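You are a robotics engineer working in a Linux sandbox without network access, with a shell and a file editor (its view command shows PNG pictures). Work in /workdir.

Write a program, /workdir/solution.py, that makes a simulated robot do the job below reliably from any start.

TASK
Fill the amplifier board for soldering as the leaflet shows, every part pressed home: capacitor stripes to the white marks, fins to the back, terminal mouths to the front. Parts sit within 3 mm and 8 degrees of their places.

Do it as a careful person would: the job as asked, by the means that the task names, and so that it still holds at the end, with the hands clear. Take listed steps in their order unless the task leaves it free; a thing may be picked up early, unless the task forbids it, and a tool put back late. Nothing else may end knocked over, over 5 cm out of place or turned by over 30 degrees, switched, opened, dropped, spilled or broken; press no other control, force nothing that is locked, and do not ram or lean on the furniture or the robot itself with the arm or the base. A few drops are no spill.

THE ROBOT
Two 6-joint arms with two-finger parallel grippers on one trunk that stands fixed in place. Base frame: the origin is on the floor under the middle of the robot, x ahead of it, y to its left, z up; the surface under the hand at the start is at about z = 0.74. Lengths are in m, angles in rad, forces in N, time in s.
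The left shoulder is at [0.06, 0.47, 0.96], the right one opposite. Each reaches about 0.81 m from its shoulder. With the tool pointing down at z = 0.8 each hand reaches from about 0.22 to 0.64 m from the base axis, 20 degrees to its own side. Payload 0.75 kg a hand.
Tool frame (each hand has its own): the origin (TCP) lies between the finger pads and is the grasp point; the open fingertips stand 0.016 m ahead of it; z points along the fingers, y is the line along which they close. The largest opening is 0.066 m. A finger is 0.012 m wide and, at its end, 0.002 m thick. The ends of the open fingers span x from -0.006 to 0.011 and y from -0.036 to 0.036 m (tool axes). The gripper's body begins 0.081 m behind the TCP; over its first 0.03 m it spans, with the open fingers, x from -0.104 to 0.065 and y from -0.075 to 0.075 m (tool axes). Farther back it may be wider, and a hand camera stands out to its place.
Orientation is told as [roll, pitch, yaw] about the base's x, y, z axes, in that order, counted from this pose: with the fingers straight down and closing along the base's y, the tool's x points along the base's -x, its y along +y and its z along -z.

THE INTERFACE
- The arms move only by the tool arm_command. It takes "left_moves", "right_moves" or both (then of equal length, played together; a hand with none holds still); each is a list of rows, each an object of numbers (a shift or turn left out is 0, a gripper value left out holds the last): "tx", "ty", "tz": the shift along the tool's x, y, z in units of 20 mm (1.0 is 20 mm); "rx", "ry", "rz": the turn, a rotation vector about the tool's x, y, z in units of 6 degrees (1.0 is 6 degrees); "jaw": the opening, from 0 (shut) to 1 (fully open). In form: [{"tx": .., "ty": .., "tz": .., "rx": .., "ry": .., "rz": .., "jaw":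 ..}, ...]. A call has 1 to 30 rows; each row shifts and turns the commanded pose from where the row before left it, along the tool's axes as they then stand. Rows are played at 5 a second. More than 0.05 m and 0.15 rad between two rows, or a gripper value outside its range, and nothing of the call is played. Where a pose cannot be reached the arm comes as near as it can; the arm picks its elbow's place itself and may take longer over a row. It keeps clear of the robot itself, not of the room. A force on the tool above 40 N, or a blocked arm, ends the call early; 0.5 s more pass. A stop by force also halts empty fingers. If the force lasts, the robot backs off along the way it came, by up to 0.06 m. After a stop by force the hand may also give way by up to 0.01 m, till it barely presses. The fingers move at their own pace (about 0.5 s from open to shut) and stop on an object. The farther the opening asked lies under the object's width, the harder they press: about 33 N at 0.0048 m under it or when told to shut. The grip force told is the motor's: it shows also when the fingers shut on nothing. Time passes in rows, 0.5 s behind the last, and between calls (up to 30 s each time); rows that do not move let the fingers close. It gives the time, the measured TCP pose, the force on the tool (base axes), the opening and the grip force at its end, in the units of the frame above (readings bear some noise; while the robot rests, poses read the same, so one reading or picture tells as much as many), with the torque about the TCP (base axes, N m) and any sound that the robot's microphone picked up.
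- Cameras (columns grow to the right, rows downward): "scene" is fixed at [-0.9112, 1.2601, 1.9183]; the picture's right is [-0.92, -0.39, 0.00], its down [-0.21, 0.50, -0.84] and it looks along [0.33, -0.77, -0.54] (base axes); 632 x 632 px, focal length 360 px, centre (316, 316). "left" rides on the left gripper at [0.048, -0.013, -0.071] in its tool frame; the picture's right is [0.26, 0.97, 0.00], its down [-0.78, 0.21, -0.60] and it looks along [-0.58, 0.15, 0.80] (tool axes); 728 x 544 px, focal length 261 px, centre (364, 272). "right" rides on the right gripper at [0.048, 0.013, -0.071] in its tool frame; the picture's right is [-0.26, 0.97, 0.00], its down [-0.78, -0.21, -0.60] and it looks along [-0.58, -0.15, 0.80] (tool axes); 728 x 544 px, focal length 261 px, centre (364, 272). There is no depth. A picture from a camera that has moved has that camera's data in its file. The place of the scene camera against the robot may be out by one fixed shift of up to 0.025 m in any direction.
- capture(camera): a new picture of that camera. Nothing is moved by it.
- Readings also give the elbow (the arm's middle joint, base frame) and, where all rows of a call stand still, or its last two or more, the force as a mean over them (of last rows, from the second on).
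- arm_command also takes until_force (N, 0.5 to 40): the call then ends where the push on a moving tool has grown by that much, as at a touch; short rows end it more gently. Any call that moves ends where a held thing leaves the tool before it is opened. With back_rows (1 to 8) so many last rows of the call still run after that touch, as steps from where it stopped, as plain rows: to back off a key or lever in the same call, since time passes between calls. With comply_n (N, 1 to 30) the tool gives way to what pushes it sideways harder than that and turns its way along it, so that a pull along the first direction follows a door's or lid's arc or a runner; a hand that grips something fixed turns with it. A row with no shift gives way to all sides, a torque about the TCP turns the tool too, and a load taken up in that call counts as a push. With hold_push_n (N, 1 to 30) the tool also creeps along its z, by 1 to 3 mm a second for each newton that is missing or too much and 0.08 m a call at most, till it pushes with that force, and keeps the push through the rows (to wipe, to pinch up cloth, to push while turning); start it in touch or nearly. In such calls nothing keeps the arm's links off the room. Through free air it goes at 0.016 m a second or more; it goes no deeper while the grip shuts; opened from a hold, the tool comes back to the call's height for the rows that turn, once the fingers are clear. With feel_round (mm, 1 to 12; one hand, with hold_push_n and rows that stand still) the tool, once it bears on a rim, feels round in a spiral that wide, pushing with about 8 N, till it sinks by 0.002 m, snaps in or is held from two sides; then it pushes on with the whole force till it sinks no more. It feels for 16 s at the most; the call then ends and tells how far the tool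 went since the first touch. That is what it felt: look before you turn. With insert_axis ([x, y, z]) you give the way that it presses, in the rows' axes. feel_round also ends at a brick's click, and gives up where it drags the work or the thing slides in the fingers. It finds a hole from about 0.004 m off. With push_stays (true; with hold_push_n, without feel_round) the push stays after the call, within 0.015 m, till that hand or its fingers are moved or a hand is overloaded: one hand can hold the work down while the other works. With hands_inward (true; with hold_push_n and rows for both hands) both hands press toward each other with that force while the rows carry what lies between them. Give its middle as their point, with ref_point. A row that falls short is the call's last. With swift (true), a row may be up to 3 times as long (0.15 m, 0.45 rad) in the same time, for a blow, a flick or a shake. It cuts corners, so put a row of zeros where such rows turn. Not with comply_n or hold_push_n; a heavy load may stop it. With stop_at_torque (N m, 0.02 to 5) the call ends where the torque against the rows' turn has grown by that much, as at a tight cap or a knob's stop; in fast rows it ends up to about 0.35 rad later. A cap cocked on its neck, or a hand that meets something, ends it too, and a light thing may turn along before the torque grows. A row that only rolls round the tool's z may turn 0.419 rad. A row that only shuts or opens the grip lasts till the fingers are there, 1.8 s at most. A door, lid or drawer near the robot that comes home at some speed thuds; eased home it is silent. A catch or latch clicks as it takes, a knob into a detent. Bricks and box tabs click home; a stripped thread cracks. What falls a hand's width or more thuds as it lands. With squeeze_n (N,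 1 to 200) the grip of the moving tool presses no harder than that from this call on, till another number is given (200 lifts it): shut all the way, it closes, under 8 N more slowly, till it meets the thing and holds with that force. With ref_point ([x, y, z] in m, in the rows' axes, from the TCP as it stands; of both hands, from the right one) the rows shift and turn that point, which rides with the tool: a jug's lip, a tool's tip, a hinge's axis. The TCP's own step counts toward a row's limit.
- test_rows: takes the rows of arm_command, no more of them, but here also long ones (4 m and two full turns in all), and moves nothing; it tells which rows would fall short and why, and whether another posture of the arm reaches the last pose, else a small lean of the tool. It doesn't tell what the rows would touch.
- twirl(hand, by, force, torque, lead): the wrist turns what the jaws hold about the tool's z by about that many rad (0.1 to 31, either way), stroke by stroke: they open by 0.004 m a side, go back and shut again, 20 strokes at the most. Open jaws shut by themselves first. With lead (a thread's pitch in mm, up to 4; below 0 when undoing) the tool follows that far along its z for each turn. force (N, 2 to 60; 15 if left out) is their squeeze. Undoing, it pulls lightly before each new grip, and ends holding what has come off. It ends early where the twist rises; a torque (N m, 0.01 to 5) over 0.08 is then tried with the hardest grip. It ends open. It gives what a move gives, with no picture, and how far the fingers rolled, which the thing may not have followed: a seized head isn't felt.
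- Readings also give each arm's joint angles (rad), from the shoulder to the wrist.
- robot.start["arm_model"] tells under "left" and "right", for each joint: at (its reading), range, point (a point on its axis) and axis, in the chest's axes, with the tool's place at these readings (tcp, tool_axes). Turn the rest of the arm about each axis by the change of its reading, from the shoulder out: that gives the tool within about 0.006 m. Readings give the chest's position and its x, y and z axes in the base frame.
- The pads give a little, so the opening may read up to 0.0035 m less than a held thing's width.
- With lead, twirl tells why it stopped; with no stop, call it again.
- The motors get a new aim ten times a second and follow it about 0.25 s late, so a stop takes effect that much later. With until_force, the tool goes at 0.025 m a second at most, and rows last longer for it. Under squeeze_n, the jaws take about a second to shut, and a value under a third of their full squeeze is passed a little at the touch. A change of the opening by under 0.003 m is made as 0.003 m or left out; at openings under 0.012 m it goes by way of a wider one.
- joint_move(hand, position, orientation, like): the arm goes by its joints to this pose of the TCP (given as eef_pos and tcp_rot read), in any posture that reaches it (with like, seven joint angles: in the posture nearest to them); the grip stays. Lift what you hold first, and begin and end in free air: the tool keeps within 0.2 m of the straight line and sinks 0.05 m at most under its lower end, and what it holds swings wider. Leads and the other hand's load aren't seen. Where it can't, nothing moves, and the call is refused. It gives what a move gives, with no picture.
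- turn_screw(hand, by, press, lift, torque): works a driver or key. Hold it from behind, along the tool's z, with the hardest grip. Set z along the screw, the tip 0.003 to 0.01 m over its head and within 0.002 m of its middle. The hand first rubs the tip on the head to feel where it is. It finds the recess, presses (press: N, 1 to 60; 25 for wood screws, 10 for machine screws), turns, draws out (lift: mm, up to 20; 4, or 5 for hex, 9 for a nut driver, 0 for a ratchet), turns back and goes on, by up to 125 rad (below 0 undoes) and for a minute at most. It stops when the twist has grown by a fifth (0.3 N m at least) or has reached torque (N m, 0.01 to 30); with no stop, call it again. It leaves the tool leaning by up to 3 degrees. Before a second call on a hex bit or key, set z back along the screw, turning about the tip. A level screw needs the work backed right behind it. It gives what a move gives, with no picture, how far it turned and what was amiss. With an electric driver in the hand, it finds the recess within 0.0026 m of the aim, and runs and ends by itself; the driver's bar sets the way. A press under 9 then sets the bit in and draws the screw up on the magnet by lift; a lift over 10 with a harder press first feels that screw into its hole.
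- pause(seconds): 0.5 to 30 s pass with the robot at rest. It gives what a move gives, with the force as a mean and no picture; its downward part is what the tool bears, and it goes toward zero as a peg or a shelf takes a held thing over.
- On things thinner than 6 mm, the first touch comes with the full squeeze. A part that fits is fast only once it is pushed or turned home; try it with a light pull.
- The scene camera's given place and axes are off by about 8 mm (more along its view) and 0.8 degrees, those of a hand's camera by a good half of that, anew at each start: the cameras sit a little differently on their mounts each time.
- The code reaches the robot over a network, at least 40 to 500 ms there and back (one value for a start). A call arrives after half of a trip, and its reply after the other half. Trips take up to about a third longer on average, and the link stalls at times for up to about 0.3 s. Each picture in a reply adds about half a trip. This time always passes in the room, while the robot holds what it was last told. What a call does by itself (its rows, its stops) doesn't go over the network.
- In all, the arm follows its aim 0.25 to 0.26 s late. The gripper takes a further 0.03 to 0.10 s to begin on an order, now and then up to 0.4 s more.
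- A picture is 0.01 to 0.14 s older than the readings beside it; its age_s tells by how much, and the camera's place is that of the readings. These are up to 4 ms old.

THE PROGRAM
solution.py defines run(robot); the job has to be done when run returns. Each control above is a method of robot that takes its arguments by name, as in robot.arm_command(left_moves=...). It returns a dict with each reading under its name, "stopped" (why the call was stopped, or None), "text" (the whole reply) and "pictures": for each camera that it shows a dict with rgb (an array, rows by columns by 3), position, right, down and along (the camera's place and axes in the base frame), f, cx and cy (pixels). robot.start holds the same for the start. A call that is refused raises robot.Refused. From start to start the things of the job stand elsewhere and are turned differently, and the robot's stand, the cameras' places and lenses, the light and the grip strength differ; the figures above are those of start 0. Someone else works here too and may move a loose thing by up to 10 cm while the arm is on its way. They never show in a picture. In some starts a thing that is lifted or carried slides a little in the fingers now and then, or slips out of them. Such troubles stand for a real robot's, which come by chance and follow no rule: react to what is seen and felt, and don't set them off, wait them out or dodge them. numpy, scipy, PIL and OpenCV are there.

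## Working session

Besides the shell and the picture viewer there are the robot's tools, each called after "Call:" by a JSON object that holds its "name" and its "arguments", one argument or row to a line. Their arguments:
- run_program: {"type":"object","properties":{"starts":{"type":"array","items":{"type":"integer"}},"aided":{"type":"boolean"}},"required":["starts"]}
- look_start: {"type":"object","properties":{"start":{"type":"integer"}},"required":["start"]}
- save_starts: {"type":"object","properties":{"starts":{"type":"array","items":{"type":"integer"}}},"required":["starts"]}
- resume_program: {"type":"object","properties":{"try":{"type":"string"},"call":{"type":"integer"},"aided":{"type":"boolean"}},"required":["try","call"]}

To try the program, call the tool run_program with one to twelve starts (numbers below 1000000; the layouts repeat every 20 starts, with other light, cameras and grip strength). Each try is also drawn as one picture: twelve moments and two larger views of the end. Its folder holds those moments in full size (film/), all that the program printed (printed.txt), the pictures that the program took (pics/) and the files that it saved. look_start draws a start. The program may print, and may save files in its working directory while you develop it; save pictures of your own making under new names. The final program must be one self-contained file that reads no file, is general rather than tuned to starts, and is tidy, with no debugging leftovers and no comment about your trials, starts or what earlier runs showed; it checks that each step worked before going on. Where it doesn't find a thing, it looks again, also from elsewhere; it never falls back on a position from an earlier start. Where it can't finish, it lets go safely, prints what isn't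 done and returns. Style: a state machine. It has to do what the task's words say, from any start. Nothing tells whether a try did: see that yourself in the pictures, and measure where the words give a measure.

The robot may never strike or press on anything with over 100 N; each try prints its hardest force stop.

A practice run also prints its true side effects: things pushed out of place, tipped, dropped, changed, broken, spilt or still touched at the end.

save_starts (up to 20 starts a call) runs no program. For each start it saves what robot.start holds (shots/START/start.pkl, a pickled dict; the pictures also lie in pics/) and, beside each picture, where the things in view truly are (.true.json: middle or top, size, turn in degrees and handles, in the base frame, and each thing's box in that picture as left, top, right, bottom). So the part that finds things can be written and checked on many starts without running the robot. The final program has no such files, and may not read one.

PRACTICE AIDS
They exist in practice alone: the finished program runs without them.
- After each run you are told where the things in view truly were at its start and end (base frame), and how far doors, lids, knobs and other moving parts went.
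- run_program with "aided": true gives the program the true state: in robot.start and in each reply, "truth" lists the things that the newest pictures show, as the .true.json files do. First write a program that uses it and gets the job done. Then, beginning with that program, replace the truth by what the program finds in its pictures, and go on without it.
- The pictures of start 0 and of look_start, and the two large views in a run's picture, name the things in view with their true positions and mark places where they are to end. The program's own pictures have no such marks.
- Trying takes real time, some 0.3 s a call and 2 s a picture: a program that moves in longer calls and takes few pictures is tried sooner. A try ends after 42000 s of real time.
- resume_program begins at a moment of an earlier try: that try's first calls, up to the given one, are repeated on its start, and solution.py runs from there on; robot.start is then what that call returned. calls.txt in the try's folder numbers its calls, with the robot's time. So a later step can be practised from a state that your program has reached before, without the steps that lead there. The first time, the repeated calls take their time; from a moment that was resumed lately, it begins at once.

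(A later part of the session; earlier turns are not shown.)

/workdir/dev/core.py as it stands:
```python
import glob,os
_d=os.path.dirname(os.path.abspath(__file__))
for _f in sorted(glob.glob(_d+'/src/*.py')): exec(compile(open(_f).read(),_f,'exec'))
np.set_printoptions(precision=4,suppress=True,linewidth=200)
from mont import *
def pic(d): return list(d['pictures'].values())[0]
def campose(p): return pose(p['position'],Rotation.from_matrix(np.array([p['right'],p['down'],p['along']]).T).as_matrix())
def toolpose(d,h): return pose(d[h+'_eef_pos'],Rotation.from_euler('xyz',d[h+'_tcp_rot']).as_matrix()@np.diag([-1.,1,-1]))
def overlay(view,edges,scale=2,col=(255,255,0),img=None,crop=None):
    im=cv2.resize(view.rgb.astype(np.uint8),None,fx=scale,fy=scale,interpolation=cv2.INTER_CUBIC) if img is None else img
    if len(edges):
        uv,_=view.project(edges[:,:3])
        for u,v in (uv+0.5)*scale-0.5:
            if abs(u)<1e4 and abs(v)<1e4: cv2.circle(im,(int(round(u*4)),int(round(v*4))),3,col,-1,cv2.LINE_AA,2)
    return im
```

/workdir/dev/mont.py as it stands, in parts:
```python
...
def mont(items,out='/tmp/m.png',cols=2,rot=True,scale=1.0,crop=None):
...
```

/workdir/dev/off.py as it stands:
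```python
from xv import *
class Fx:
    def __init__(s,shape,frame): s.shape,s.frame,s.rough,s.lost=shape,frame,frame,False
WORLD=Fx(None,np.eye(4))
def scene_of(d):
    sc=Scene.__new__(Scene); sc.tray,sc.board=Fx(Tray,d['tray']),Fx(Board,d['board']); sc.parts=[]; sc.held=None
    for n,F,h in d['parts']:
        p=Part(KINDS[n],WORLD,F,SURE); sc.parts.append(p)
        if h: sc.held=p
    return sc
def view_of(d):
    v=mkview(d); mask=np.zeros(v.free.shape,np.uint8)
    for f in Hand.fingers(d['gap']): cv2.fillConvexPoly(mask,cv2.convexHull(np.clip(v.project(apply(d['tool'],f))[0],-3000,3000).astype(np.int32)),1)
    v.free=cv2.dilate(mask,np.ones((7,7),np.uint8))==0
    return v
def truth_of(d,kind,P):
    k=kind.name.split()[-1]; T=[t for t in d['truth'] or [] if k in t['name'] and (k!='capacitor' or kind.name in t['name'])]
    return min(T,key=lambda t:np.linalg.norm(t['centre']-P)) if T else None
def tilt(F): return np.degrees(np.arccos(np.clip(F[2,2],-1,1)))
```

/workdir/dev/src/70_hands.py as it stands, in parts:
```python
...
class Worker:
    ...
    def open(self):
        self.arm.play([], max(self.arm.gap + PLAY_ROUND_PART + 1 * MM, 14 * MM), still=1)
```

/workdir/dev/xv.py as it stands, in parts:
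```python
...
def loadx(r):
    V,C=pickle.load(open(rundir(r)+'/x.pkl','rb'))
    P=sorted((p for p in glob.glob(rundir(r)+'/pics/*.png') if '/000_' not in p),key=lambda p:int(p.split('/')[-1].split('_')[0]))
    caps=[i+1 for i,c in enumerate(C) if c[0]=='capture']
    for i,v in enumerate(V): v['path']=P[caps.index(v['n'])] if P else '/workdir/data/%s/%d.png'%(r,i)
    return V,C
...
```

```bash
cd /workdir/dev && ls ../runs/033_start342/pics | wc -l; ls ../runs/033_start342/pics | sed -n '150,170p'; cat mont.py | head -20; cat xlib.py | head -50
```

```text
1056
1079_right.png
1081_right.json
1081_right.png
1083_right.json
1083_right.png
1086_right.json
1086_right.png
1088_right.json
1088_right.png
108_right.json
108_right.png
1090_right.json
1090_right.png
1092_right.json
1092_right.png
1094_right.json
1094_right.png
1096_right.json
1096_right.png
1098_right.json
1098_right.png
import sys,glob,pickle,numpy as np
from PIL import Image, ImageDraw
def loadlog(r):
    return pickle.load(open(glob.glob('/workdir/runs/%s*'%r)[0]+'/log.pkl','rb'))
def mont(items,out='/tmp/m.png',cols=2,rot=True,scale=1.0,crop=None):
    ims=[]
    for name,a in items:
        im=Image.fromarray(np.ascontiguousarray(a))
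        if crop: im=im.crop(crop)
        if rot: im=im.rotate(180)
        if scale!=1: im=im.resize((int(im.width*scale),int(im.height*scale)),Image.LANCZOS)
        ImageDraw.Draw(im).text((4,4),str(name),fill=(255,255,0))
        ims.append(im.convert('RGB'))
    w=max(i.width for i in ims);h=max(i.height for i in ims)
    W=Image.new('RGB',(w*cols,h*((len(ims)+cols-1)//cols)))
    for i,im in enumerate(ims): W.paste(im,((i%cols)*w,(i//cols)*h))
    W.save(out)
if __name__=='__main__':
    L=loadlog(sys.argv[1])
    it=[(f"{a} {L[int(a)]['tag']}",list(L[int(a)]['pictures'].values())[0]['rgb']) for a in sys.argv[2].split(',')]


# ---- experiment helpers
import pickle, time
np.set_printoptions(precision=2,suppress=True,linewidth=200)
def orient(yaw,pitch,roll=0): return rot([0,0,yaw*DEG])@rot([roll*DEG,0,0])@rot([0,-pitch*DEG,0])@DOWN
LAYOUT=[(BIG,.64,.21,0),(BIG,.64,.35,1),(MEDIUM,.565,.21,0),(MEDIUM,.64,-.35,0),(SLIM,.49,.28,1),(SLIM,.49,-.35,0),(RESISTOR,.49,.21,0),(RESISTOR,.565,.28,0),(RESISTOR,.49,-.28,0),(RESISTOR,.565,-.35,0),(COIL,.565,.35,0),(COIL,.565,-.21,0),(TRANSISTOR,.64,.28,0),(TRANSISTOR,.64,-.21,0),(RELAY,.64,-.28,1),(RECTIFIER,.49,.35,0),(TERMINAL,.49,-.21,0),(TERMINAL,.565,-.28,1),(FUSE,.4592,.045,0),(FUSE,.4592,-.045,0)]
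class Rec:
    def __init__(s,robot): s.r=robot; s.start=robot.start; s.Refused=robot.Refused; s.n=0; s.last=None; s.truth=None; s.calls=[]
    def __getattr__(s,k):
        def f(**kw):
            rep=getattr(s.r,k)(**kw); s.n+=1
            if k!='capture': s.last=rep
            if rep.get('truth'): s.truth=rep['truth']
            s.calls.append((k,kw,{a:b for a,b in rep.items() if a not in('pictures','truth')}))
            return rep
        return f
class X:
    def __init__(s,robot):
        s.robot=Rec(robot); s.sc=Scene(s.robot); sc=s.sc
        sc.tray=pose((.565,0,.752)); sc.rough_board=pose((.574,0,.7918))
        sc.parts=[Part(k,pose((x,y,.7645 if k is not FUSE else .7584),rot(EZ*np.pi*f))) for k,x,y,f in LAYOUT]
        s.L,s.R=sc.arms; s.views=[]
    def part(s,x,y): return min(s.sc.parts,key=lambda p:np.hypot(*(p.where[:2,3]-(x,y))))
    def solve(s,arm,T):
        d=T[:3,3]-arm.shoulder; az=np.arctan2(d[1],d[0]); yaw=np.arctan2(-T[0,1],T[1,1])
        q=arm.joints_for(T,np.array([az,0.6,1.2,0,1.1,(az-yaw+np.pi)%(2*np.pi)-np.pi]))
        assert q is not None and q[2]>0.45 and q[1]<1.2,('reach',T[:3,3],q)
        return q
    def travel(s,arm,T,jaw=None): return arm.follow(arm.sweep(arm.joints,s.solve(arm,T)),jaw)
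    def err(s,arm,T):
        d=difference(arm.tool,T); return np.r_[d[:3]*1e3,d[3:]/DEG]
    def go(s,arm,T,stride=0.02,**kw): return arm.follow(arm.line(T,stride),**kw)
    def settle(s,arm,T,tol=0.6,ztol=2,n=6):
        out=[]
        for i in range(n):
            e=s.err(arm,T); out.append(e[:3].round(1).tolist())
            if np.hypot(*e[:2])<tol and abs(e[2])<ztol: break
            s.go(arm,T)
        return out
    def look(s,arm,tag='',fingers=False,keep=True):
        c=arm.tool@arm.mount; v=s.sc.look(arm,fingers); v.tag=tag; v.gap=arm.gap; v.tool=arm.tool; v.moved=difference(v.camera,c)
        if keep: s.views.append(dict(tag=tag,rgb=v.rgb.astype(np.uint8),camera=v.camera,gap=arm.gap,tool=arm.tool,f=v.f,hand=arm.name,truth=s.robot.truth,n=s.robot.n,board=s.sc.board,parts=[(p.kind.name,p.where,p.holder is not None) for p in s.sc.parts]))
        return v
    def calibrate(s,arm,verbose=False):
        k=arm.side; s.travel(arm,pose((.42,k*.3,1.0),orient(0,0)),1.)
        for p,y,t,j in (((.55,.2,.9),0,10,1),((.52,.1,.87),25,20,.6),((.56,.0,.87),40,42,.3),((.52,.14,.87),90,0,1),((.55,.28,.87),-60,0,.6),((.55,.25,.86),0,0,1)):
            s.travel(arm,pose((p[0],k*p[1],p[2]),orient(-k*y,t)),j); v=s.look(arm,'cal',True,False)
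            if verbose: print('cal',arm.name,v.moved[:3]*1e3,v.moved[3:]/DEG,[(round(float(f.agreement),2),int(f.support)) for f in v.fits])
    def truth(s,part):
```

```bash
cd /workdir/dev && cat keep.py; sed -n 1,60p t15.py; cat lv.py | head -60
```

```text
# copy the pictures of chosen states out of runs/, so that they survive a restart
from xv import *
import os,shutil
for r in sorted(os.listdir('/workdir/runs')):
    if not r.startswith(sys.argv[1]): continue
    V,C=loadx(r); os.makedirs('/workdir/data/'+r,exist_ok=True)
    for i,v in enumerate(V):
        if len(sys.argv)<3 or v['tag'] in sys.argv[2:]: shutil.copy(v['path'],'/workdir/data/%s/%d.png'%(r,i))
from xv import *
L=eval(sys.argv[1]); kw=eval('dict(%s)'%(sys.argv[2] if len(sys.argv)>2 else '')); cols=kw.pop('cols',3); ims=[]
for r,i in L:
    V,_=loadx(r); d=V[i]; P=None
    if kw.get('P')=='held': 
        k2=dict(kw); k2['P']=[F[:3,3]+[0,0,.005] for n,F,h in d['parts'] if h][0]
    else: k2=kw
    ims.append(('%s %d %s'%(r[4:],i,d['tag']),zoom(d,**k2)))
mont(ims,cols=cols,rot=False)
from dr import *
sel=eval(sys.argv[1]); ims=[]; R=pickle.load(open('/tmp/lo.pkl','rb'))
for r,i,V,D,d in cases():
    if (int(r[-3:]),i) not in sel: continue
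    for j in (list(range(d['v1'],d['v2']))*2)[:6]:
        v=dict(V[j]); F=R.get((r,i)); v['parts']=[] if F is None else [(d['kind'],F,False)]
        ims.append(('%s %d'%(r[-3:],i),zoom(v,true_point(V,d),half=60,s=1.6)))
mont(ims,cols=6,rot=False)
```

```bash
cd /workdir/dev && cat dr.py | head -50; cat > t18.py <<'EOF'
from xv import *
V,_=loadx('033_start342')
mont([(i,np.array(Image.open(V[i]['path']))) for i in (75,76,77,78,79,80,81,82,84)],cols=3,scale=0.6)
EOF
./py t18.py
```

```text
from off import *
import os
KINDS['blob']=Kind('blob',(),[Rod(1,0,1)])
RUNS=sorted(r for r in os.listdir('/workdir/runs') if r.startswith('027_'))
def drops(r): return pickle.load(open(rundir(r)+'/drops.pkl','rb'))
if __name__=='__main__':
    for r in RUNS:
        V,C=loadx(r); out=[]
        for i,d in enumerate(drops(r)):
            t=d.get('t2') or d['t']
            if not t: out.append('%d %s NONE'%(i,d['kind'][:4])); continue
            T=V[d['v0']]['tray']; p=apply(inv(T),t['centre'])*1e3; l=apply(inv(T),d['lost'][:3,3])*1e3
            out.append('%d %s %d,%d,%d t%d d%d n%d'%(i,d['kind'][:4],*p,t['tilt'],np.hypot(*(p-l)[:2]),d['v2']-d['v1']))
        print(r[-3:],' | '.join(out))
def cases():
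    for r in RUNS:
        V,C=loadx(r); D=drops(r)
        for i,d in enumerate(D):
            if d.get('t2') and np.linalg.norm(np.subtract(d['t2']['centre'],d['t']['centre']))>.05: d['t2']=None
            if d['t'] and d['t']['centre'][2]>0.7: yield r,i,V,D,d
def scene_for(v,D,i):
    v=dict(v); v['parts']=[p for p in v['parts'] if p[0]!='blob']; sc=scene_of(v)
    for e in D[:i]:
        t=e.get('t2') or e['t']
        if t and t['centre'][2]>0.7:
            P=apply(v['tray'],np.array(t['centre'])-(0.565,0,0.752)); h=t['foot_top_z'][1]-t['foot_top_z'][0]
            sc.parts.append(Part(Kind('blob',(),[Rod(np.linalg.norm(t['size'])*480,0,h*1e3)]),WORLD,pose(P-h/2*EZ)))
    return sc
def true_point(V,d): return apply(V[d['v1']-1]['tray'],np.array((d.get('t2') or d['t'])['centre'])-(0.565,0,0.752))
```

View /tmp/m.png

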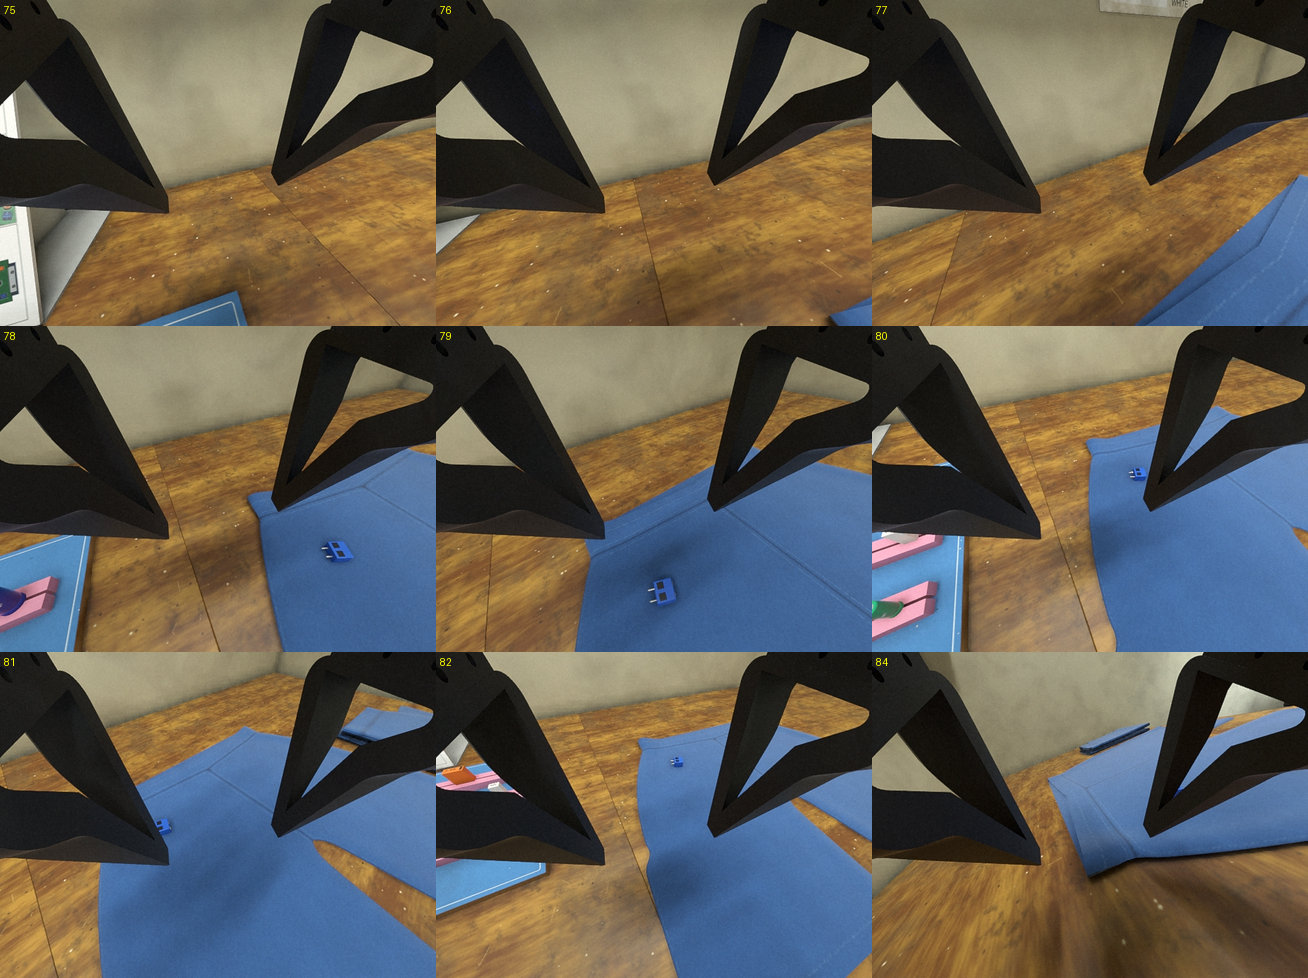

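```bash
cd /workdir/dev && grep -n "" ../runs/033_start342/log.txt | tail -75 | cut -c1-190 | sed -E 's/ +/ /g; s/array//'
```

```text
87: grasp v482 0.00/0.49 mv 0.1 fit 0.73/0.74 [-1.2 -0.5 0.2] [0.8 1.9 0.2] gap 12.8 ([0.562, 0.462], -76.0, 91, 0.772)
88: carry v483 0.64/0.74 mv 0.6 fit 0.62/0.53/0.51/0.52/0.53/0.53/0.53/0.53/0.53/0.53/0.54/0.53/0.53/0.52 [-0. -0. 0.] [-0.2 0. 0. ] gap 12.8 ([0.566, 0.311], -180.0, 88, 0.804)
89: set_d v484 0.62/0.74 mv 0.5 fit 0.60/0.57 [ 0. -0. -0.] [-0.2 0. -0. ] gap 12.8 ([0.569, 0.309], -180.0, 88, 0.785)
90: land [-0. 0.2 4.7] calls 9 0.9/0.2
91: sink [ 0.8 -0.2 0.4]
92: relea v485 0.64/0.76 mv 0.4 fit 0.73 [ 0.9 -0.7 0.6] [ 0.4 -1.1 0.4] gap 21.8 ([0.566, 0.308], -180.0, 90, 0.765)
93:resistor [ 0. -3.] [ 0.9 317.3] left FALLEN h-90 l-30 s1 / h-0 l60 s-0 -> [ 0. 205.] call 1121 t 1963
94: appro v486 0.00/0.80 mv 0.7 fit 0.68 [-0.1 -0.4 -0.2] [-1. -0.3 0.1] gap 27.8 ([0.566, 0.308], -180.0, 90, 0.765)
95: grasp v487 0.00/0.78 mv 0.5 fit 0.56/0.56 [-0.1 -0.5 0.9] [-0.9 -5. -1.1] gap 12.8 ([0.567, 0.307], -179.0, 90, 0.798)
96: carry v488 0.69/0.71 mv 0.8 fit 0.56/0.68 [ 0.7 -0.1 -0.8] [2. 5.6 1.3] gap 12.8 ([0.559, 0.204], -92.0, 7, 0.795)
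97: set_d v489 0.39/0.61 mv 0.4 fit 0.58/0.64 [-0.1 -0. 0.1] [ 0.7 -0. 0.1] gap 12.8 ([0.561, 0.205], -90.0, 1, 0.777)
98: land [-0.4 -1.2 4.9] calls 5 1.2
99: sink [ 0.6 -1.5 0. ]
100: relea v490 0.69/0.69 mv 0.7 fit 0.62 [ 0.7 -1.2 0.1] [ 0. -1. -0.1] gap 21.8 ([0.565, 0.204], -89.0, 0, 0.758)
101:resistor [ 0. -3.] [ 0.7 203.8] left hd -36 ln 30 h 13 -> board call 1149 t 2006
102: appro v491 0.92/0.75 mv 0.7 fit 0.72 [-0.1 -0.1 0.1] [-0.2 -0. 1.2] gap 32.6 ([0.565, 0.204], -89.0, 0, 0.758)
103: grasp v492 0.68/0.76 mv 0.6 fit 0.72/0.72 [-0.5 -0.3 0. ] [-0.2 0.4 -0.8] gap 15.7 ([0.563, 0.206], -88.0, 2, 0.794)
104: carry v493 0.79/0.89 mv 0.2 fit 0.72/0.74 [ 0. -0.1 -0. ] [ 0.3 -0.1 0.3] gap 15.7 ([0.576, -0.003], -89.0, 2, 0.822)
105: inser v494 0.77/0.87 mv 3.0 fit 0.70/0.68 [0. 0. 0.] [-0.1 0.1 -0.1] gap 15.7 ([0.576, -0.004], -89.0, 2, 0.805)
106: land [ 0.2 -0.6 6.5] calls 23 6.1/3.0/1.4/1.6/0.6
107: inse 5:0.4,-0.5,6.5(13) 10:-0.1,-0.5,6.3(15)
108: press v495 0.60/0.83 mv 0.5 fit 0.66/0.66/0.44/0.44/0.66/0.66/0.55/0.56/0.56/0.58/0.32/0.33/0.57/0.58 [ 0.8 0.1 -0.6] [-2.3 8.7 -2.9] gap 15.7 ([0.573, -0.003], -84.0, 10, 0.791)
109: inser v496 0.65/0.82 mv 0.6 fit 0.65/0.69 [ 0.1 -0. -0.2] [-0.2 -0.2 -0.1] gap 15.7 ([0.573, 0.001], -88.0, 2, 0.807)
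110: land [ 0. -0.5 7.7] calls 28 1.0/1.0/1.1/1.2/0.9/0.5
111: inse 5:0.6,-0.5,7.4(9) 10:0.6,-0.4,7.1(16)
112: press v497 0.56/0.81 mv 0.4 fit 0.54/0.53/0.60/0.60/0.56/0.56/0.73/0.73/0.76/0.68/0.74/0.73/0.45/0.45 [-2. -0. 1.2] [-27.1 -10.4 -42.5] gap 9.0 ([0.573, -0.003], -40.0, 11, 0.791)
113: TROUBLE INSERT a pose is out of reach call 1225
114: RECOVER -> CARRY 1227 home 2
115: carry v498 0.56/0.78 mv 0.5 fit 0.48/0.68 [ 0.9 -0. -1.1] [-0.1 0.1 0.8] gap 9.0 ([0.562, 0.206], -90.0, 1, 0.797)
116: set_d v499 0.49/0.75 mv 0.3 fit 0.54/0.65 [-0.1 0.1 0.2] [-0.1 -0. 0. ] gap 9.0 ([0.562, 0.203], -89.0, 1, 0.775)
117: land [-0.2 -0.2 4.6] calls 4 0.2
118: sink [ 0.5 0.1 -0.5]
119: relea v500 0.60/0.78 mv 0.5 fit 0.64 [0.5 0.1 0.1] [-0.6 -0.1 0.3] gap 17.9 ([0.566, 0.205], -89.0, 0, 0.758)
120:resistor [ 0. -3.] [ 0.5 205.1] left hd -36 ln 30 h 13 -> board call 1239 t 2190
121: appro v501 0.71/0.77 mv 1.0 fit 0.71 [0.1 0.3 0. ] [ 0.3 -0.6 0.3] gap 32.6 ([0.566, 0.205], -89.0, 0, 0.758)
122: grasp v502 0.69/0.77 mv 0.6 fit 0.60/0.60 [ 0.5 -0.2 1.1] [ 0.3 -0. 0.6] gap 15.7 ([0.568, 0.204], -89.0, 1, 0.812)
123: carry v503 0.77/0.88 mv 0.6 fit 0.66/0.71 [ 0.1 -0. -0.3] [-0.1 -0.4 -0.1] gap 15.7 ([0.575, -0.003], -89.0, 2, 0.823)
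124: inser v504 0.77/0.87 mv 0.4 fit 0.66/0.69 [ 0. -0. -0.1] [-0. -0.1 0. ] gap 15.7 ([0.581, -0.003], -89.0, 0, 0.816)
125: land [-0.1 -0.1 6.8] calls 14 5.5/2.1/0.1
126: inse 5:0.2,-0.1,6.3(8) 10:0.4,-0.1,6.0(14)
127: press v505 0.59/0.83 mv 0.6 fit 0.53/0.54/0.54/0.54/0.53/0.54/0.53/0.54/0.53/0.53/0.42/0.42/0.42/0.42 [-0.4 -0.1 0.5] [-1.8 2.9 -3.2] gap 15.7 ([0.574, -0.005], -83.0, 3, 0.792)
128: inser v506 0.73/0.88 mv 0.6 fit 0.56/0.64 [ 0. -0.1 -0.5] [-0.2 -0.9 0.1] gap 15.7 ([0.576, -0.003], -86.0, 1, 0.813)
129: land [0.7 0.1 7.4] calls 9 2.2/0.7
130: inse 5:1.0,0.5,5.1(10) 10:0.8,0.6,4.8(14)
131: press v507 0.47/0.82 mv 0.4 fit 0.65/0.65/0.65/0.65/0.66/0.66/0.63/0.63/0.66/0.66/0.35/0.35/0.37/0.41 [ 0.6 -0.2 -0.5] [ 0.3 0.9 -1.3] gap 15.7 ([0.574, -0.002], -86.0, 1, 0.791)
132: inser v508 0.76/0.87 mv 0.2 fit 0.55/0.67 [-0.6 0.2 0.2] [-0.5 -1.3 -0.1] gap 15.7 ([0.575, -0.003], -87.0, 0, 0.808)
133: land [0.3 0.3 6.5] calls 10 2.2/1.9/0.8/0.4
134: inse 5:-0.0,0.3,4.6(11) 10:-0.4,0.3,4.4(17)
135: press v509 0.46/0.82 mv 0.5 fit 0.65/0.68/0.29/0.32/0.67/0.69/0.40/0.38/0.56/0.61/0.36/0.36/0.40/0.40 [ 2.5 0.4 -3.7] [-30.4 7.4 -40.4] gap 9.0 ([0.572, -0.001], -39.0, 8, 0.791)
136: TROUBLE INSERT a pose is out of reach call 1306
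137: RECOVER -> CARRY 1308 home 2
138: carry v510 0.43/0.75 mv 0.5 fit 0.50/0.67 [ 0.2 -0.1 -0.3] [ 0.6 -0.7 0.5] gap 9.0 ([0.559, 0.208], -89.0, 1, 0.794)
139: set_d v511 0.40/0.71 mv 0.8 fit 0.55/0.65 [-0.1 0. 0. ] [ 0.1 -0.2 0.3] gap 9.0 ([0.56, 0.206], -89.0, 1, 0.773)
140: land [-0.6 1.5 1.7] calls 9 4.1/1.6
141: sink [-0.3 0.6 -0.4]
142: relea v512 0.49/0.77 mv 0.8 fit 0.68 [-0.1 0.7 0.1] [-0.8 -0.2 0.4] gap 17.9 ([0.565, 0.206], -89.0, 0, 0.758)
143:resistor [ 0. -3.] [ -0.1 205.7] left hd -36 ln 30 h 13 -> board call 1325 t 2372
144: appro v513 0.88/0.75 mv 0.8 fit 0.73 [0. 0.3 0. ] [ 0.6 -0.7 0.1] gap 32.6 ([0.565, 0.206], -89.0, 0, 0.758)
145: grasp v514 0.68/0.78 mv 0.4 fit 0.67/0.68 [-0.4 -0.2 0.4] [ 0.2 -0.1 0.4] gap 15.7 ([0.57, 0.204], -89.0, 2, 0.819)
146: carry v515 0.77/0.88 mv 0.5 fit 0.69/0.72 [ 0. -0. -0.1] [-0. -0.1 -0.1] gap 15.7 ([0.574, -0.004], -89.0, 1, 0.823)
147: inser v516 0.77/0.87 mv 0.2 fit 0.72/0.76 [ 0.1 -0. -0.1] [ 0. -0.1 0.1] gap 15.7 ([0.581, -0.004], -89.0, 0, 0.815)
148: land [-0.2 0.6 6.7] calls 14 4.3/3.2/0.6
149: inse 5:0.1,0.3,5.4(8) 10:0.6,0.2,5.0(17)
150: press v517 0.62/0.83 mv 0.4 fit 0.73/0.74/0.73/0.73/0.73/0.74/0.73/0.74/0.46/0.46/0.73/0.73/0.48/0.47 [-0.3 0. -0.6] [-1.1 -1.5 -1.4] gap 15.7 ([0.574, -0.003], -87.0, 0, 0.791)
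151: inser v518 0.77/0.87 mv 0.7 fit 0.70/0.67 [-0. 0. 0.1] [ 0. 0.2 -0.2] gap 15.7 ([0.577, -0.002], -89.0, 2, 0.799)
152: TROUBLE INSERT the resistor is held so that the hand has no room at its seat call 1364
153: RECOVER -> CARRY 1366 home 2
154: ! 1367 ['left hand out of reach, approached as far as the arm can: row 1 (row 1: the arm is stretched; short by 0.012 m and 0.017 rad)']
155: TROUBLE CARRY the arm was stopped on its way call 1367
156: RECOVER -> CARRY 1368 home 2
157: carry v519 0.84/0.75 mv 0.5 fit 0.71/0.73 [-0. 0. 0.1] [-0. 0. 0.1] gap 15.7 ([0.56, 0.204], -90.0, 2, 0.789)
158: set_d v520 0.85/0.70 mv 0.4 fit 0.73/0.82 [-0. -0. 0.1] [0.1 0.1 0. ] gap 15.7 ([0.563, 0.203], -89.0, 2, 0.774)
159: land [ 0.1 -0.1 4.7] calls 5 0.1
160: sink [ 1.1 0.4 -0.2]
161: relea v521 0.93/0.75 mv 0.2 fit 0.65 [0.6 0.6 0.3] [-0.2 -0.8 0.5] gap 24.6 ([0.566, 0.206], -89.0, 0, 0.758)
```

```bash
cd /workdir/dev && cat src/60_grips.py
```

```text
# ---------------------------------------------------------------- choosing grips

PLAY_ROUND_PART = 8 * MM    # how much wider than the part the fingers open
PRESS_SPARE = 0.075         # what the shoulder's aim needs beyond its place to press a part home


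def hand_axes(heading, lean):
    """The tool's axes with the fingers leaning toward a heading; in degrees."""
    return rot(heading * DEG * EZ) @ rot(-lean * DEG * EY) @ DOWN


def clearance(points, bodies, enough=0.02):
    """How near the points come to the bodies."""
    least = enough
    for frame, solids in bodies:
        local = apply(inv(frame), points)
        if np.abs(local).max(1).min() > max(solid.reach for solid in solids) + enough:
            continue
        for solid in solids:
            near = local[local[:, 2] < solid.height + least]
            if len(near):
                least = min(least, solid.distance(near).min())
    return least


class Grip:
    """A way to hold a part, or to stand on it with the fingertips: the tool's pose in the part's frame, and the opening before and after."""

    def __init__(self, tool, width, cost=0.0, firmness=0, opening=None):
        self.tool, self.width, self.cost, self.firmness = tool, width, cost, firmness
        self.opening = max(width + PLAY_ROUND_PART, 14 * MM) if opening is None else opening
        self.lean = np.degrees(np.arcsin(-tool[2, 0]))

    def is_like(self, other):
        step = difference(self.tool, other.tool)
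        return self.width == other.width and np.linalg.norm(step[:3]) < 3.5 * MM and np.linalg.norm(step[3:]) < 11 * DEG


def pad_places(kind, heading, lean):
    """Where the pads may lie on a part, in mm from the middle of a hold."""
    if kind is FUSE:        # so that the leaning fingers stand midway between the clips
        return [rot(heading * DEG * EZ) @ (0.13 * lean + 0.2, 0, 4.7 + 0.06 * abs(lean))]
    over_corners = heading % 90 != 0 and not kind.round
    return [height * EZ for height in np.arange(9, kind.height / MM - (11 if over_corners else 3), 4)]


@lru_cache(maxsize=None)
def upright_grips(kind):
    """All grips from above, the best first: those that lean little and hold low."""
    grips = [Grip(pose((np.r_[middle, 0] + pad) * MM, hand_axes(heading + turn, lean)) @ pose(-Hand.PAD), width * MM,
                  cost + abs(lean) + 0.8 * max(pad[2] - 9, 0) + 3 * (lean < 0), firmness)
             for heading, middle, width, cost, firmness in kind.holds for turn in (0, 180) for lean in range(-30, 61, 3)
             for pad in pad_places(kind, heading + turn, lean)]
    return sorted(grips, key=lambda grip: grip.cost)


def fallen_grips(kind, up):
    """The grips from above on a part that lies with this direction of its own up, the best first: by its sides, or else by its ends."""
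    low, high = kind.skin.min(0), kind.skin.max(0)
    heights = [kind.middle[2]] if kind is FUSE else np.linspace(7 * MM, kind.height - 5 * MM, 3)
    holds = [(rot(heading * DEG * EZ), mm(*middle, 0) + height * EZ, width * MM, min(cost, 15)) for heading, middle, width, cost, _ in kind.holds
             for height in heights if kind.round or heading % 90 == 0]
    holds.append((np.eye(3), kind.middle, high[1] - low[1], 15) if kind is FUSE else (rot(90 * DEG * EX), (low + high) / 2 * EZ, high[2] - low[2], 45))
    grips = []
    for (across, pad, width, cost), turn, lean in product(holds, (0, 180), range(-180, 180, 6)):
        axes = across @ hand_axes(turn, lean)
        slant, skew = np.arccos(np.clip(-up @ axes[:, 2], -1, 1)) / DEG, np.arcsin(min(abs(up @ axes[:, 1]), 1)) / DEG
        if slant < 65 and skew < 40:
            grips += [Grip(pose(pad + lift * MM * up, axes) @ pose(-Hand.PAD), width, cost + 0.2 * slant + 0.7 * skew + 4 * lift, opening=width + 6 * MM)
                      for lift in (0, 2, 4)]
    return sorted(grips, key=lambda grip: grip.cost)


def straddle(kind, heading):
    """How far the fingers can open with both tips still well on a part's top."""
    for gap in mm(14, 9, 4.5):
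        tips = kind.top - 3 * MM * EZ + np.outer((-1, 1), (gap / 2 + 1 * MM) * rot(heading * DEG * EZ) @ EY)
        if (np.min([solid.distance(tips) for solid in kind.solids], axis=0) < -2.6 * MM).all():
            return gap
    return 0.0


@lru_cache(maxsize=None)
def pushes(kind):
    """All ways to set the fingertips on a part, the best first: far apart along its row of pins, so that it stays level."""
    grips = [Grip(pose(kind.top, hand_axes(heading, lean)) @ pose(-Hand.TIP), gap, lean + 15 * abs(np.sin(heading * DEG)) + 2 * (14 - gap / MM), opening=gap)
             for heading in range(0, 360, 15) for gap in [straddle(kind, heading)] for lean in range(0, 61, 3)]
    return sorted(grips, key=lambda grip: grip.cost)


class Place:
    """A place on the board: its seats, which are one or both ways round, the part that stands in it, and whether that is home."""

    def __init__(self, kind, x, y):
        seat = pose(mm(x, y, 0) + FUSE_SEAT * (kind is FUSE))
        self.kind, self.seats = kind, [seat] if kind.polar else [seat, seat @ HALF_TURN]
        self.part, self.home, self.failures, self.pushes = None, False, 0, 0
        self.doubt = CLIPPED if kind is FUSE else LEANING

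    def seat_for(self, relative):
        """The seat that a part with this pose on the board is turned toward."""
        return max(self.seats, key=lambda seat: seat[:3, 0] @ relative[:3, 0])

    def height_of(self, relative):
        """How high a part with this pose on the board stands over its seat; infinite where its feet are beside it or it leans far."""
        miss = apply(inv(self.seat_for(relative)) @ relative, self.kind.feet) - self.kind.feet
        return miss[:, 2].max() if np.abs(miss[:, :2]).max() < 3 * MM and relative[2, 2] > np.cos(16 * DEG) else np.inf


class Errand:
    """One carry: an arm takes a part with a grip and sets it on a seat of the tray or the board."""

    def __init__(self, part, arm, grip, fixture, seat):
        self.part, self.arm, self.grip, self.fixture, self.seat = part, arm, grip, fixture, seat
        self.landings, self.aim, self.drag = 0, None, np.zeros(3)      # the pose that the part is pressed to, and how far it is dragged meanwhile

    @property
    def goal(self):
        return self.fixture.frame @ self.seat


class Planner:
    """Finds the arm and the grip with which a part can be taken where it is and set down where it is wanted."""
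    NEEDED, WANTED = 1.7 * MM, 4 * MM      # room round the hand
    DETOUR = 25                            # the cost of setting a part down on the way

    def __init__(self, scene, part):
        self.scene, self.part = scene, part
        self.obstacles = scene.obstacles(part)

    def hover(self, grip):
        """How far over a grip the hand moves freely, with the fingers well over the part."""
        return max(40 * MM, self.part.top_over(apply(grip.tool, Hand.PAD)) + 20 * MM)

    def room(self, arm, grip, frame, opening=None, spare=None):
        """The room round the hand when it has this grip on the part in this pose; none where the arm can't get there."""
        tool = frame @ grip.tool
        if tool[2, 2] > -0.35 or arm.posture(tool, spare) is None or arm.posture(raised(tool, self.hover(grip))) is None:
            return -np.inf
        return clearance(apply(tool, Hand.points(arm.mount, opening or grip.opening, grip.width)), self.obstacles, self.WANTED)

    def cost(self, arm, grip, frame, spare=0.03):
        room = self.room(arm, grip, frame, spare=spare)
        if room < self.NEEDED:
            return np.inf
        joints = arm.posture(frame @ grip.tool)
        return 5 * (self.WANTED - room) / MM + 70 * max(0.85 - joints[2], 0) + 0.5 * abs(joints[5])

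    def widest_opening(self, arm, grip):
        wider = (min(grip.opening + more, Hand.OPENING) for more in mm(8, 4))
        return next((opening for opening in wider if self.room(arm, grip, self.part.where, opening) >= self.WANTED), grip.opening)

    def options(self, grips, frames, spare=0.03):
        """The ways to hold the part in one of these poses, the cheapest first, as (cost, arm, grip, number of the pose)."""
        found, cheapest = [], np.inf
        for grip in grips:
            if grip.cost > cheapest + 55:
                break
            for arm in self.scene.arms:
                for number, frame in enumerate(frames):
                    found.append((grip.cost + self.cost(arm, grip, frame, spare), arm, grip, number))
                    cheapest = min(cheapest, found[-1][0])
        return sorted((option for option in found if option[0] < np.inf), key=lambda option: option[0])

    def distrust(self, grip):
        """What a grip costs more because grips like it have failed."""
        return 8 * sum(map(grip.is_like, self.part.failed_grips))

    def cheapest(self, options, frame, bound=np.inf):
        """The cheapest of the options that suit another pose as well, with its cost in all."""
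        found = None
        for option in options:
            cost, arm, grip, _ = option
            if cost >= bound:
                break
            cost += self.cost(arm, grip, frame)
            if cost < bound:
                cost += self.distrust(grip)
            if cost < bound:
                found, bound = option, cost
        return found, bound

    def free(self, seats):
        """Those of the tray's seats that have room for the part."""
        tray, others = self.scene.tray.frame, self.scene.bodies(self.part)
        return [seat for seat in seats if clearance(apply(tray @ seat, self.part.kind.skin), others) > 12 * MM]

    def free_seats(self):
        kind = self.part.kind
        spots = [mm(x, y, Tray.CRADLE_SEAT) for x, y in Tray.CRADLES] if kind is FUSE else Tray.spots
        seats = [pose(spot) @ turn for spot in spots for turn in (np.eye(4), HALF_TURN)]
        return self.free(seats + [pose(mm(Tray.LEDGE, y, 0)) for y in (0, -40, 40) if kind is TRANSISTOR])

    def free_beds(self, grip):
        """The poses in which the part can be laid on a strip with this grip, first those in the middle row. A slot keeps a round part from rolling."""
        kind = self.part.kind
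        notch, headings = (10 * DEG, (-90, 90)) if kind.round else (90 * DEG, (-90, 90, 0, 180))
        roll = notch * np.rint(np.arctan2(grip.tool[1, 2], grip.tool[0, 2]) / notch)
        lying = pose(axes=rot(90 * DEG * EY) @ rot(-roll * EZ)) @ pose(-kind.middle)
        lying = raised(lying, -apply(lying, kind.skin)[:, 2].min())
        spots = [] if kind is FUSE else sorted(Tray.spots, key=lambda spot: 3 * abs(spot[0]) - abs(spot[1]))
        return self.free([pose(spot, rot(heading * DEG * EZ)) @ lying for spot in spots for heading in headings])

    def puts(self, place):
        """The options at a place. Where the hand leans back, its camera sees only the part's top and not how the part hangs."""
        kind = self.part.kind
        grips = [Grip(grip.tool, grip.width, grip.cost + 2.5 * max(9 - grip.lean, 0) * (kind is not FUSE), grip.firmness) for grip in upright_grips(kind)
                 if grip.lean > -4 or kind is not FUSE]
        return self.options(sorted(grips, key=lambda grip: grip.cost), [self.scene.board.frame @ seat for seat in place.seats], PRESS_SPARE)

    def route(self, place, puts):
        """The first errand on the way to a place on the board: straight there, or to a seat on the tray for a better grip."""
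        part, tray = self.part, self.scene.tray
        put, bound = self.cheapest(puts, part.where)
        errand = put and Errand(part, put[1], put[2], self.scene.board, place.seats[put[3]])
        bound -= self.DETOUR * (1 + 2 * part.set_downs)
        takes = self.options(upright_grips(part.kind), [part.where]) if puts and bound > puts[0][0] else []
        for stop in self.free_seats() if takes else ():
            put, second = self.cheapest(puts, tray.frame @ stop, bound - takes[0][0] / 2)
            take, first = self.cheapest(takes, tray.frame @ stop, 2 * (bound - second)) if put else (None, None)
            if take:
                errand, bound = Errand(part, take[1], take[2], tray, stop), first / 2 + second
        return errand

    def way_back(self, arm, grip):
        """The errand that sets the held part on the tray again; None where no seat suits its grip."""
        tray = self.scene.tray

        def merit(seat):
            frame = tray.frame @ seat
            return self.room(arm, grip, frame) + 3 * MM * (self.cost(arm, grip, frame) < np.inf) - 0.02 * np.linalg.norm((frame - self.part.where)[:3, 3])

        for seats in (self.free_seats(), self.free_beds(grip)):
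            seats = [seat for seat in seats if self.room(arm, grip, tray.frame @ seat) > -2.5 * MM]
            if seats:
                return Errand(self.part, arm, grip, tray, max(seats, key=merit))
        return None


class Rescuer(Planner):
    """Plans for a fallen part. Where the hand can't turn it upright at once, it is first laid in a bed from which it can."""
    NEEDED = 0.1 * MM

    def __init__(self, scene, part):
        super().__init__(scene, part)
        self.shadow = [(scene.board.frame, [Board.shadow])]      # nothing can be lifted from there
        self.obstacles += self.shadow

    def plan(self):
        part = self.part
        if part.set_downs > 6 or clearance(apply(part.where, part.kind.skin), self.shadow) < -2 * MM:
            return None
        return self.righting(part.where, 60) or self.bedding() or self.righting(part.where, np.inf)

    def righting(self, frame, bound):
        """The cheapest errand under a bound that takes the part in this pose and stands it in a seat, or None."""
        errand, tray = None, self.scene.tray
        takes = self.options([grip for grip in fallen_grips(self.part.kind, frame[2, :3]) if grip.tool[2, 2] < -0.45], [frame])
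        for seat in self.free_seats():
            take, bound = self.cheapest(takes, tray.frame @ seat, bound)
            errand = Errand(self.part, take[1], take[2], tray, seat) if take else errand
        return errand

    def bedding(self):
        part, tray = self.part, self.scene.tray
        takes = self.options([grip for grip in fallen_grips(part.kind, part.where[2, :3]) if abs(grip.tool[2, 2]) < 0.82], [part.where])
        for _, arm, grip, _ in sorted(takes, key=lambda take: take[0] + self.distrust(take[2]))[:60:6]:
            for bed in self.free_beds(grip):
                if self.cost(arm, grip, tray.frame @ bed) < 30 and self.righting(tray.frame @ bed, 45):
                    return Errand(part, arm, grip, tray, bed)
        return None


def next_errand(scene, places, parts):
    """Pair parts of one kind with places so that the grips are good, and plan for the first place. None where there is no way."""
    if not parts:
        return None
    planners = [Planner(scene, part) for part in parts]
    distances = np.array([[np.linalg.norm((scene.board.frame @ place.seats[0] - part.where)[:3, 3]) for part in parts] for place in places])
    puts = [planners[np.argmin(row)].puts(place) for place, row in zip(places, distances)]
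    if distances[0].min() < 10 * MM:        # no other part can go where this one lies
        return planners[np.argmin(distances[0])].route(places[0], puts[0])
    costs = 200 * distances ** 2 + [[min(planner.cheapest(options, planner.part.where)[1], 150) for planner in planners] for options in puts]
    costs[0] -= 1000        # the first place gets a part even where there are too few
    partner = linear_sum_assignment(costs)[1][0]
    routes = (planners[j].route(places[0], puts[0]) for j in sorted(range(len(parts)), key=lambda j: j != partner))
    return next(filter(None, routes), None)
```

```bash
cd /workdir/runs && grep -h "^resistor" 032_*/log.txt | sed -E 's/ +/ /g; s/\[ /[/g; s/call.*//' | awk '{ $1=""; print }' | sed -E 's/\[[^]]*\] (left|right)/\1/; s/ln [0-9-]+ //' | sort | uniq -c | sort -k2 | head -30; cd ../dev; cat lg2.py | head -40; sed -n 1,126p src/30_things.py
```

```text
      5  [0. -3.] left hd -0 h 13 -> board
      1  [0. -3.] left hd -0 h 17 -> board
      4  [0. -3.] left hd -0 h 21 -> board
      3  [0. -3.] left hd -36 h 13 -> board
      7  [0. -34.] right hd -0 h 13 -> board
      3  [0. -34.] right hd -0 h 17 -> board
      1  [0. -34.] right hd -0 h 21 -> board
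      1  [0. -34.] right hd -90 h 13 -> board
      1  [0. -65.] right hd -0 h 13 -> board
     11  [0. -65.] right hd -0 h 17 -> board
      7  [0. 28.] left hd -0 h 13 -> board
      7  [0. 28.] left hd -0 h 17 -> board
import re,sys,glob
# compact log: run, regex of errands
def lines(r):
    for l in open('/workdir/runs/%s/log.txt'%r):
        yield re.sub(r' \]',']',re.sub(r'\[ ','[',re.sub(' +',' ',l.rstrip())))
def short(l):
    m=re.match(r' (\w+) v(\d+) .*mv (\S+) fit (\S*) (\[.*?\]) (\[.*?\]) gap (\S+) ?(\(\[(\S+), (\S+)\], (\S+), (\S+), (\S+)\))?',l)
    if m:
        t='' if not m[8] else ' T %d,%d y%d t%s z%d'%(float(m[9])*1e3+.5,round(float(m[10])*1e3),float(m[11]),m[12],float(m[13])*1e3+.5)
        return ' %s%s %s %s%s%s'%(m[1][:3],m[2],max(m[4].split('/')),m[5],m[6],t)
    return l[:150]
if __name__=='__main__':
    on=False; skip=sys.argv[3] if len(sys.argv)>3 else 'appro|grasp v|carry|RECOVER ->'
    for l in lines(sys.argv[1]):
        if re.match('[a-z]',l): on=re.search(sys.argv[2],l) is not None
        if on and not re.match(' ?(%s)'%skip,l): print(short(l))


# ---------------------------------------------------------------- the things of the job (sizes in mm)

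BENCH = 0.74
WHITE, DARK, MUCH_DARKER = (1, 0.3, 1), (-1, -1, -1), (-0.17, -0.17, -0.17)       # how much red, green and blue count for an edge
GREEN, BLUE, PINK = range(3)
FINE = 0.8 * MM
PIN_LENGTH = 7 * MM
HALF_TURN = pose(axes=rot(np.pi * EZ))


def mm(*values):
    return np.array(values, float) * MM


def skin(corners, pitch):
    """Points spread over the hull of some corners."""
    points = []
    for a, b, c in corners[ConvexHull(corners).simplices]:
        count = int(np.ceil(2 * np.linalg.norm([a - b, b - c, c - a], axis=1).max() / pitch))
        points += [a + (b - a) * i / count + (c - a) * j / count for i in range(count + 1) for j in range(count + 1 - i)]
    points = np.vstack([corners, points])
    return points[np.unique(np.floor(points / pitch), axis=0, return_index=True)[1]]


def patch(centre, u, v, mix):
    """The rim of a rectangle with the half sides u and v."""
    return np.vstack([segment(centre + p - q, centre + p + q, -unit(p), STEP, mix, FINE) for p, q in ((u, v), (-u, v), (v, u), (-v, u))])


class Kind:
    """A kind of part. Its frame lies at its seat, between the pins, with the axes that it has on the finished board.

    marks are pairs of a surface's normal and edges on that surface; a polar part fits only one way round.
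    feet are the points that touch first; from there it has depth to go. Higher than its perch, it may stand on something.
    top is where the fingertips press it home.
    holds tell how the fingers may close on it: the hand's heading in degrees, the middle, the width, a cost, and the push it bears.
    leeway is how far beside its seat it may land; landings are the aims of one try after another, across and along the closing line.
    """

    def __init__(self, name, pins, solids, marks=(), polar=True, holds=None, top=0.0, looks=None, firmness=26):
        self.name, self.pins, self.solids, self.marks, self.polar = name, mm(*pins), solids, marks, polar
        self.looks = looks or solids
        self.wires = [Rod(0.68, -6.3, 0.8, y=y) for y in pins]
        body = solids[0]
        self.round = isinstance(body, Rod)
        self.height = max(solid.height for solid in solids)
        if holds is None and self.round:
            holds = [(heading, (0, 0), 2 * body.radius / MM, 0, firmness) for heading in range(0, 180, 10)]
        elif holds is None:
            depth, width = (body.high - body.low)[:2] / MM
            holds = [(0, (0, 0), width, 3, firmness), (90, (0, 0), depth, 0, firmness)]
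        self.holds = holds
        if pins:
            self.feet, self.depth, self.perch, self.leeway = np.outer(self.pins, EY) - PIN_LENGTH * EZ, PIN_LENGTH, 3.5 * MM, mm(0.7, 0.7)
            self.landings = mm((0, 0), (0, 0), (1, 0), (-1, 0), (0, 1), (0, -1))
        else:
            self.feet, self.depth, self.perch, self.leeway = mm((0, 15, 0), (0, -15, 0)), 3.5 * MM, 4.4 * MM, mm(1.1, 0.7)
            self.landings = mm((0.5, 0), (0.1, 0), (0.5, 0.6), (1.5, 0), (1, -0.8), (2.3, 0))
        rim = np.vstack([solid.edges(10 * np.array(eye))[:, 0:3] for solid in solids for eye in ((1, 1, 1), (-1, -1, -1))])
        self.skin = skin(np.vstack([rim] + [self.feet]), 4 * MM)
        low = self.skin[(self.skin[:, 2] > 0) & (self.skin[:, 2] < 15 * MM)]
        self.core = 0.7 * low + 0.3 * low.mean(0)
        inner = np.random.default_rng(0).uniform(self.skin.min(0), self.skin.max(0), (1000, 3))
        self.flesh = inner[np.any([solid.distance(inner) < 0 for solid in solids], axis=0)][:200]
        self.middle = (rim.min(0) + rim.max(0)) / 2
        self.top = mm(top, 0, 0) + self.height * EZ

    def outline(self, eye):
        """The edges that an eye in the part's frame sees."""
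        rows = [solid.edges(eye, pitch=FINE, creases=not (self.round and self.polar)) for solid in self.looks]
        rows += [sides[np.abs(sides[:, 5]) > 0.5] for sides in (wire.edges(eye, pitch=FINE) for wire in self.wires)]
        rows += [edges for normal, edges in self.marks if unit(eye - edges[0, 0:3]) @ normal > 0.33]
        rows = np.vstack(rows)
        return rows[unhidden(eye, rows[:, 0:3], [(np.eye(4), self.looks)], -0.4 * MM)]


def capacitor(name, pitch, radius, height, lid):
    top, stripe, bright = mm(0, 0, height + 0.05), 33 * DEG, (1, 1, 0.5)
    marks = [(EZ, arc(top, lid * MM, STEP, bright, (np.pi / 2 + 0.7, 2.5 * np.pi - 0.7), FINE))]
    for side in (-1, 1):
        outward = np.array([side * np.sin(stripe), np.cos(stripe), 0])
        inward, spoke = side * np.cross(EZ, outward), unit(np.array([1.0, side, 0])) * 0.87 * lid * MM
        marks += [(EZ, segment(top + outward * lid * MM, top + outward * (radius - 0.6) * MM, inward, STEP, bright, FINE)),
                  (outward, segment((outward * radius + 2 * EZ) * MM, (outward * radius + (height - 1) * EZ) * MM, inward, STEP, bright, FINE)),
                  (EZ, segment(top - spoke, top + spoke, np.cross(EZ, spoke), LINE, DARK, FINE))]
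    return Kind(name, (pitch / 2, -pitch / 2), [Rod(radius - 0.1, 0.4, height - 0.0005 * height ** 2)], marks)


def block(depth, width, height):
    return Box((-depth / 2, -width / 2, 0), (depth / 2, width / 2, height))


def winding(radius, bottom, top):
    """The marks where a coil's copper meets its dark flanges."""
    marks = []
    for angle in np.arange(0, 360, 15) * DEG:
        for height, inward in ((bottom, EZ), (top, -EZ)):
            edges = arc(height * MM * EZ, radius * MM, STEP, (1, 0.2, -0.6), (angle - 7.5 * DEG, angle + 7.5 * DEG), FINE)
            edges[:, 6:9] = inward
            marks.append((rot(angle * EZ) @ EX, edges))
    return marks


FUSE = Kind("fuse", (), [Roll(4.95, 9.6, 18.8, 5), Roll(4.95, -18.8, -9.6, 5), Roll(4.75, -9.6, 9.6, 5)], polar=False, holds=[(90, (0, 0), 9.5, 0, 22)])
TERMINAL = Kind("terminal block", (5, -5), [block(12.7, 19.5, 18.7)],
                [(EZ, arc(mm(0, y, 19.8), 2.75 * MM, STEP, (1, 0.7, 0), pitch=FINE)) for y in (5, -5)]
                + [(-EX, patch(mm(-6.35, y, 6), mm(0, 3.2, 0), mm(0, 0, 3.6), (0, -0.3, -1))) for y in (5, -5)])
RELAY = Kind("relay", (11, -4, -11), [block(12.5, 28.6, 25)], [(EZ, patch(mm(0, 11.4, 25.15), mm(5, 0, 0), mm(0, 1.5, 0), DARK))])
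RECTIFIER = Kind("rectifier", (12.5, 2.5, -5, -12.5), [Box((-2.8, -15, 0), (2.8, 11, 20.9)), Box((-2.8, 11, 0), (2.8, 15, 17))],
                 holds=[(90, (0, 0), 5.6, 0, 26), (0, (0, 0), 30, 25, 26)])
COIL = Kind("coil", (6, -6), [Rod(8.85, 0, 21.1)], winding(8.85, 3.7, 17.9), polar=False, firmness=18)
RESISTOR = Kind("resistor", (4.5, -4.5), [block(9.85, 13.85, 26)], polar=False,
                holds=[(0, (0, 0), 13.85, 3, 26), (90, (0, 0), 9.85, 0, 26)] + [(side * 35.5, (0, 0), 16.95, 75, 14) for side in (-1, 1)])
SLIM = capacitor("slim capacitor", 5.5, 6.5, 24, 4.25)
MEDIUM = capacitor("medium capacitor", 7.5, 9, 32.1, 5.9)
BIG = capacitor("big capacitor", 10, 15, 42.1, 9.95)
PACKAGE = Box((-2.5, -7.65, 0), (2.3, 7.65, 21.7))
TRANSISTOR = Kind("transistor", (5.5, 0, -5.5), [Box((2.3, -11.9, 0), (13.6, 11.9, 31.85)), PACKAGE],
                  [(-EX, carried(pose(mm(-3.7, 0, 16), rot(-np.pi / 2 * EY)), arc(np.zeros(3), 2.8 * MM, STEP, pitch=FINE)))], top=6,
                  holds=[(0, (4.5, 0), 23.8, 3, 26), (90, (5.55, 0), 16.1, 0, 26)] + [(side * 41, (6.6, -side), 25.3, 15, 18) for side in (-1, 1)],
                  looks=[PACKAGE, Box((2.3, -11.9, 0), (4.8, 11.9, 31.85))] + [Box((4.8, y - 0.85, 0), (13.6, y + 0.85, 31.85)) for y in np.linspace(-11.1, 11.1, 5)])
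PINNED = (TERMINAL, RELAY, RECTIFIER, COIL, RESISTOR, SLIM, MEDIUM, TRANSISTOR, BIG)

# The leaflet's steps, each with its places on the amplifier board.
```

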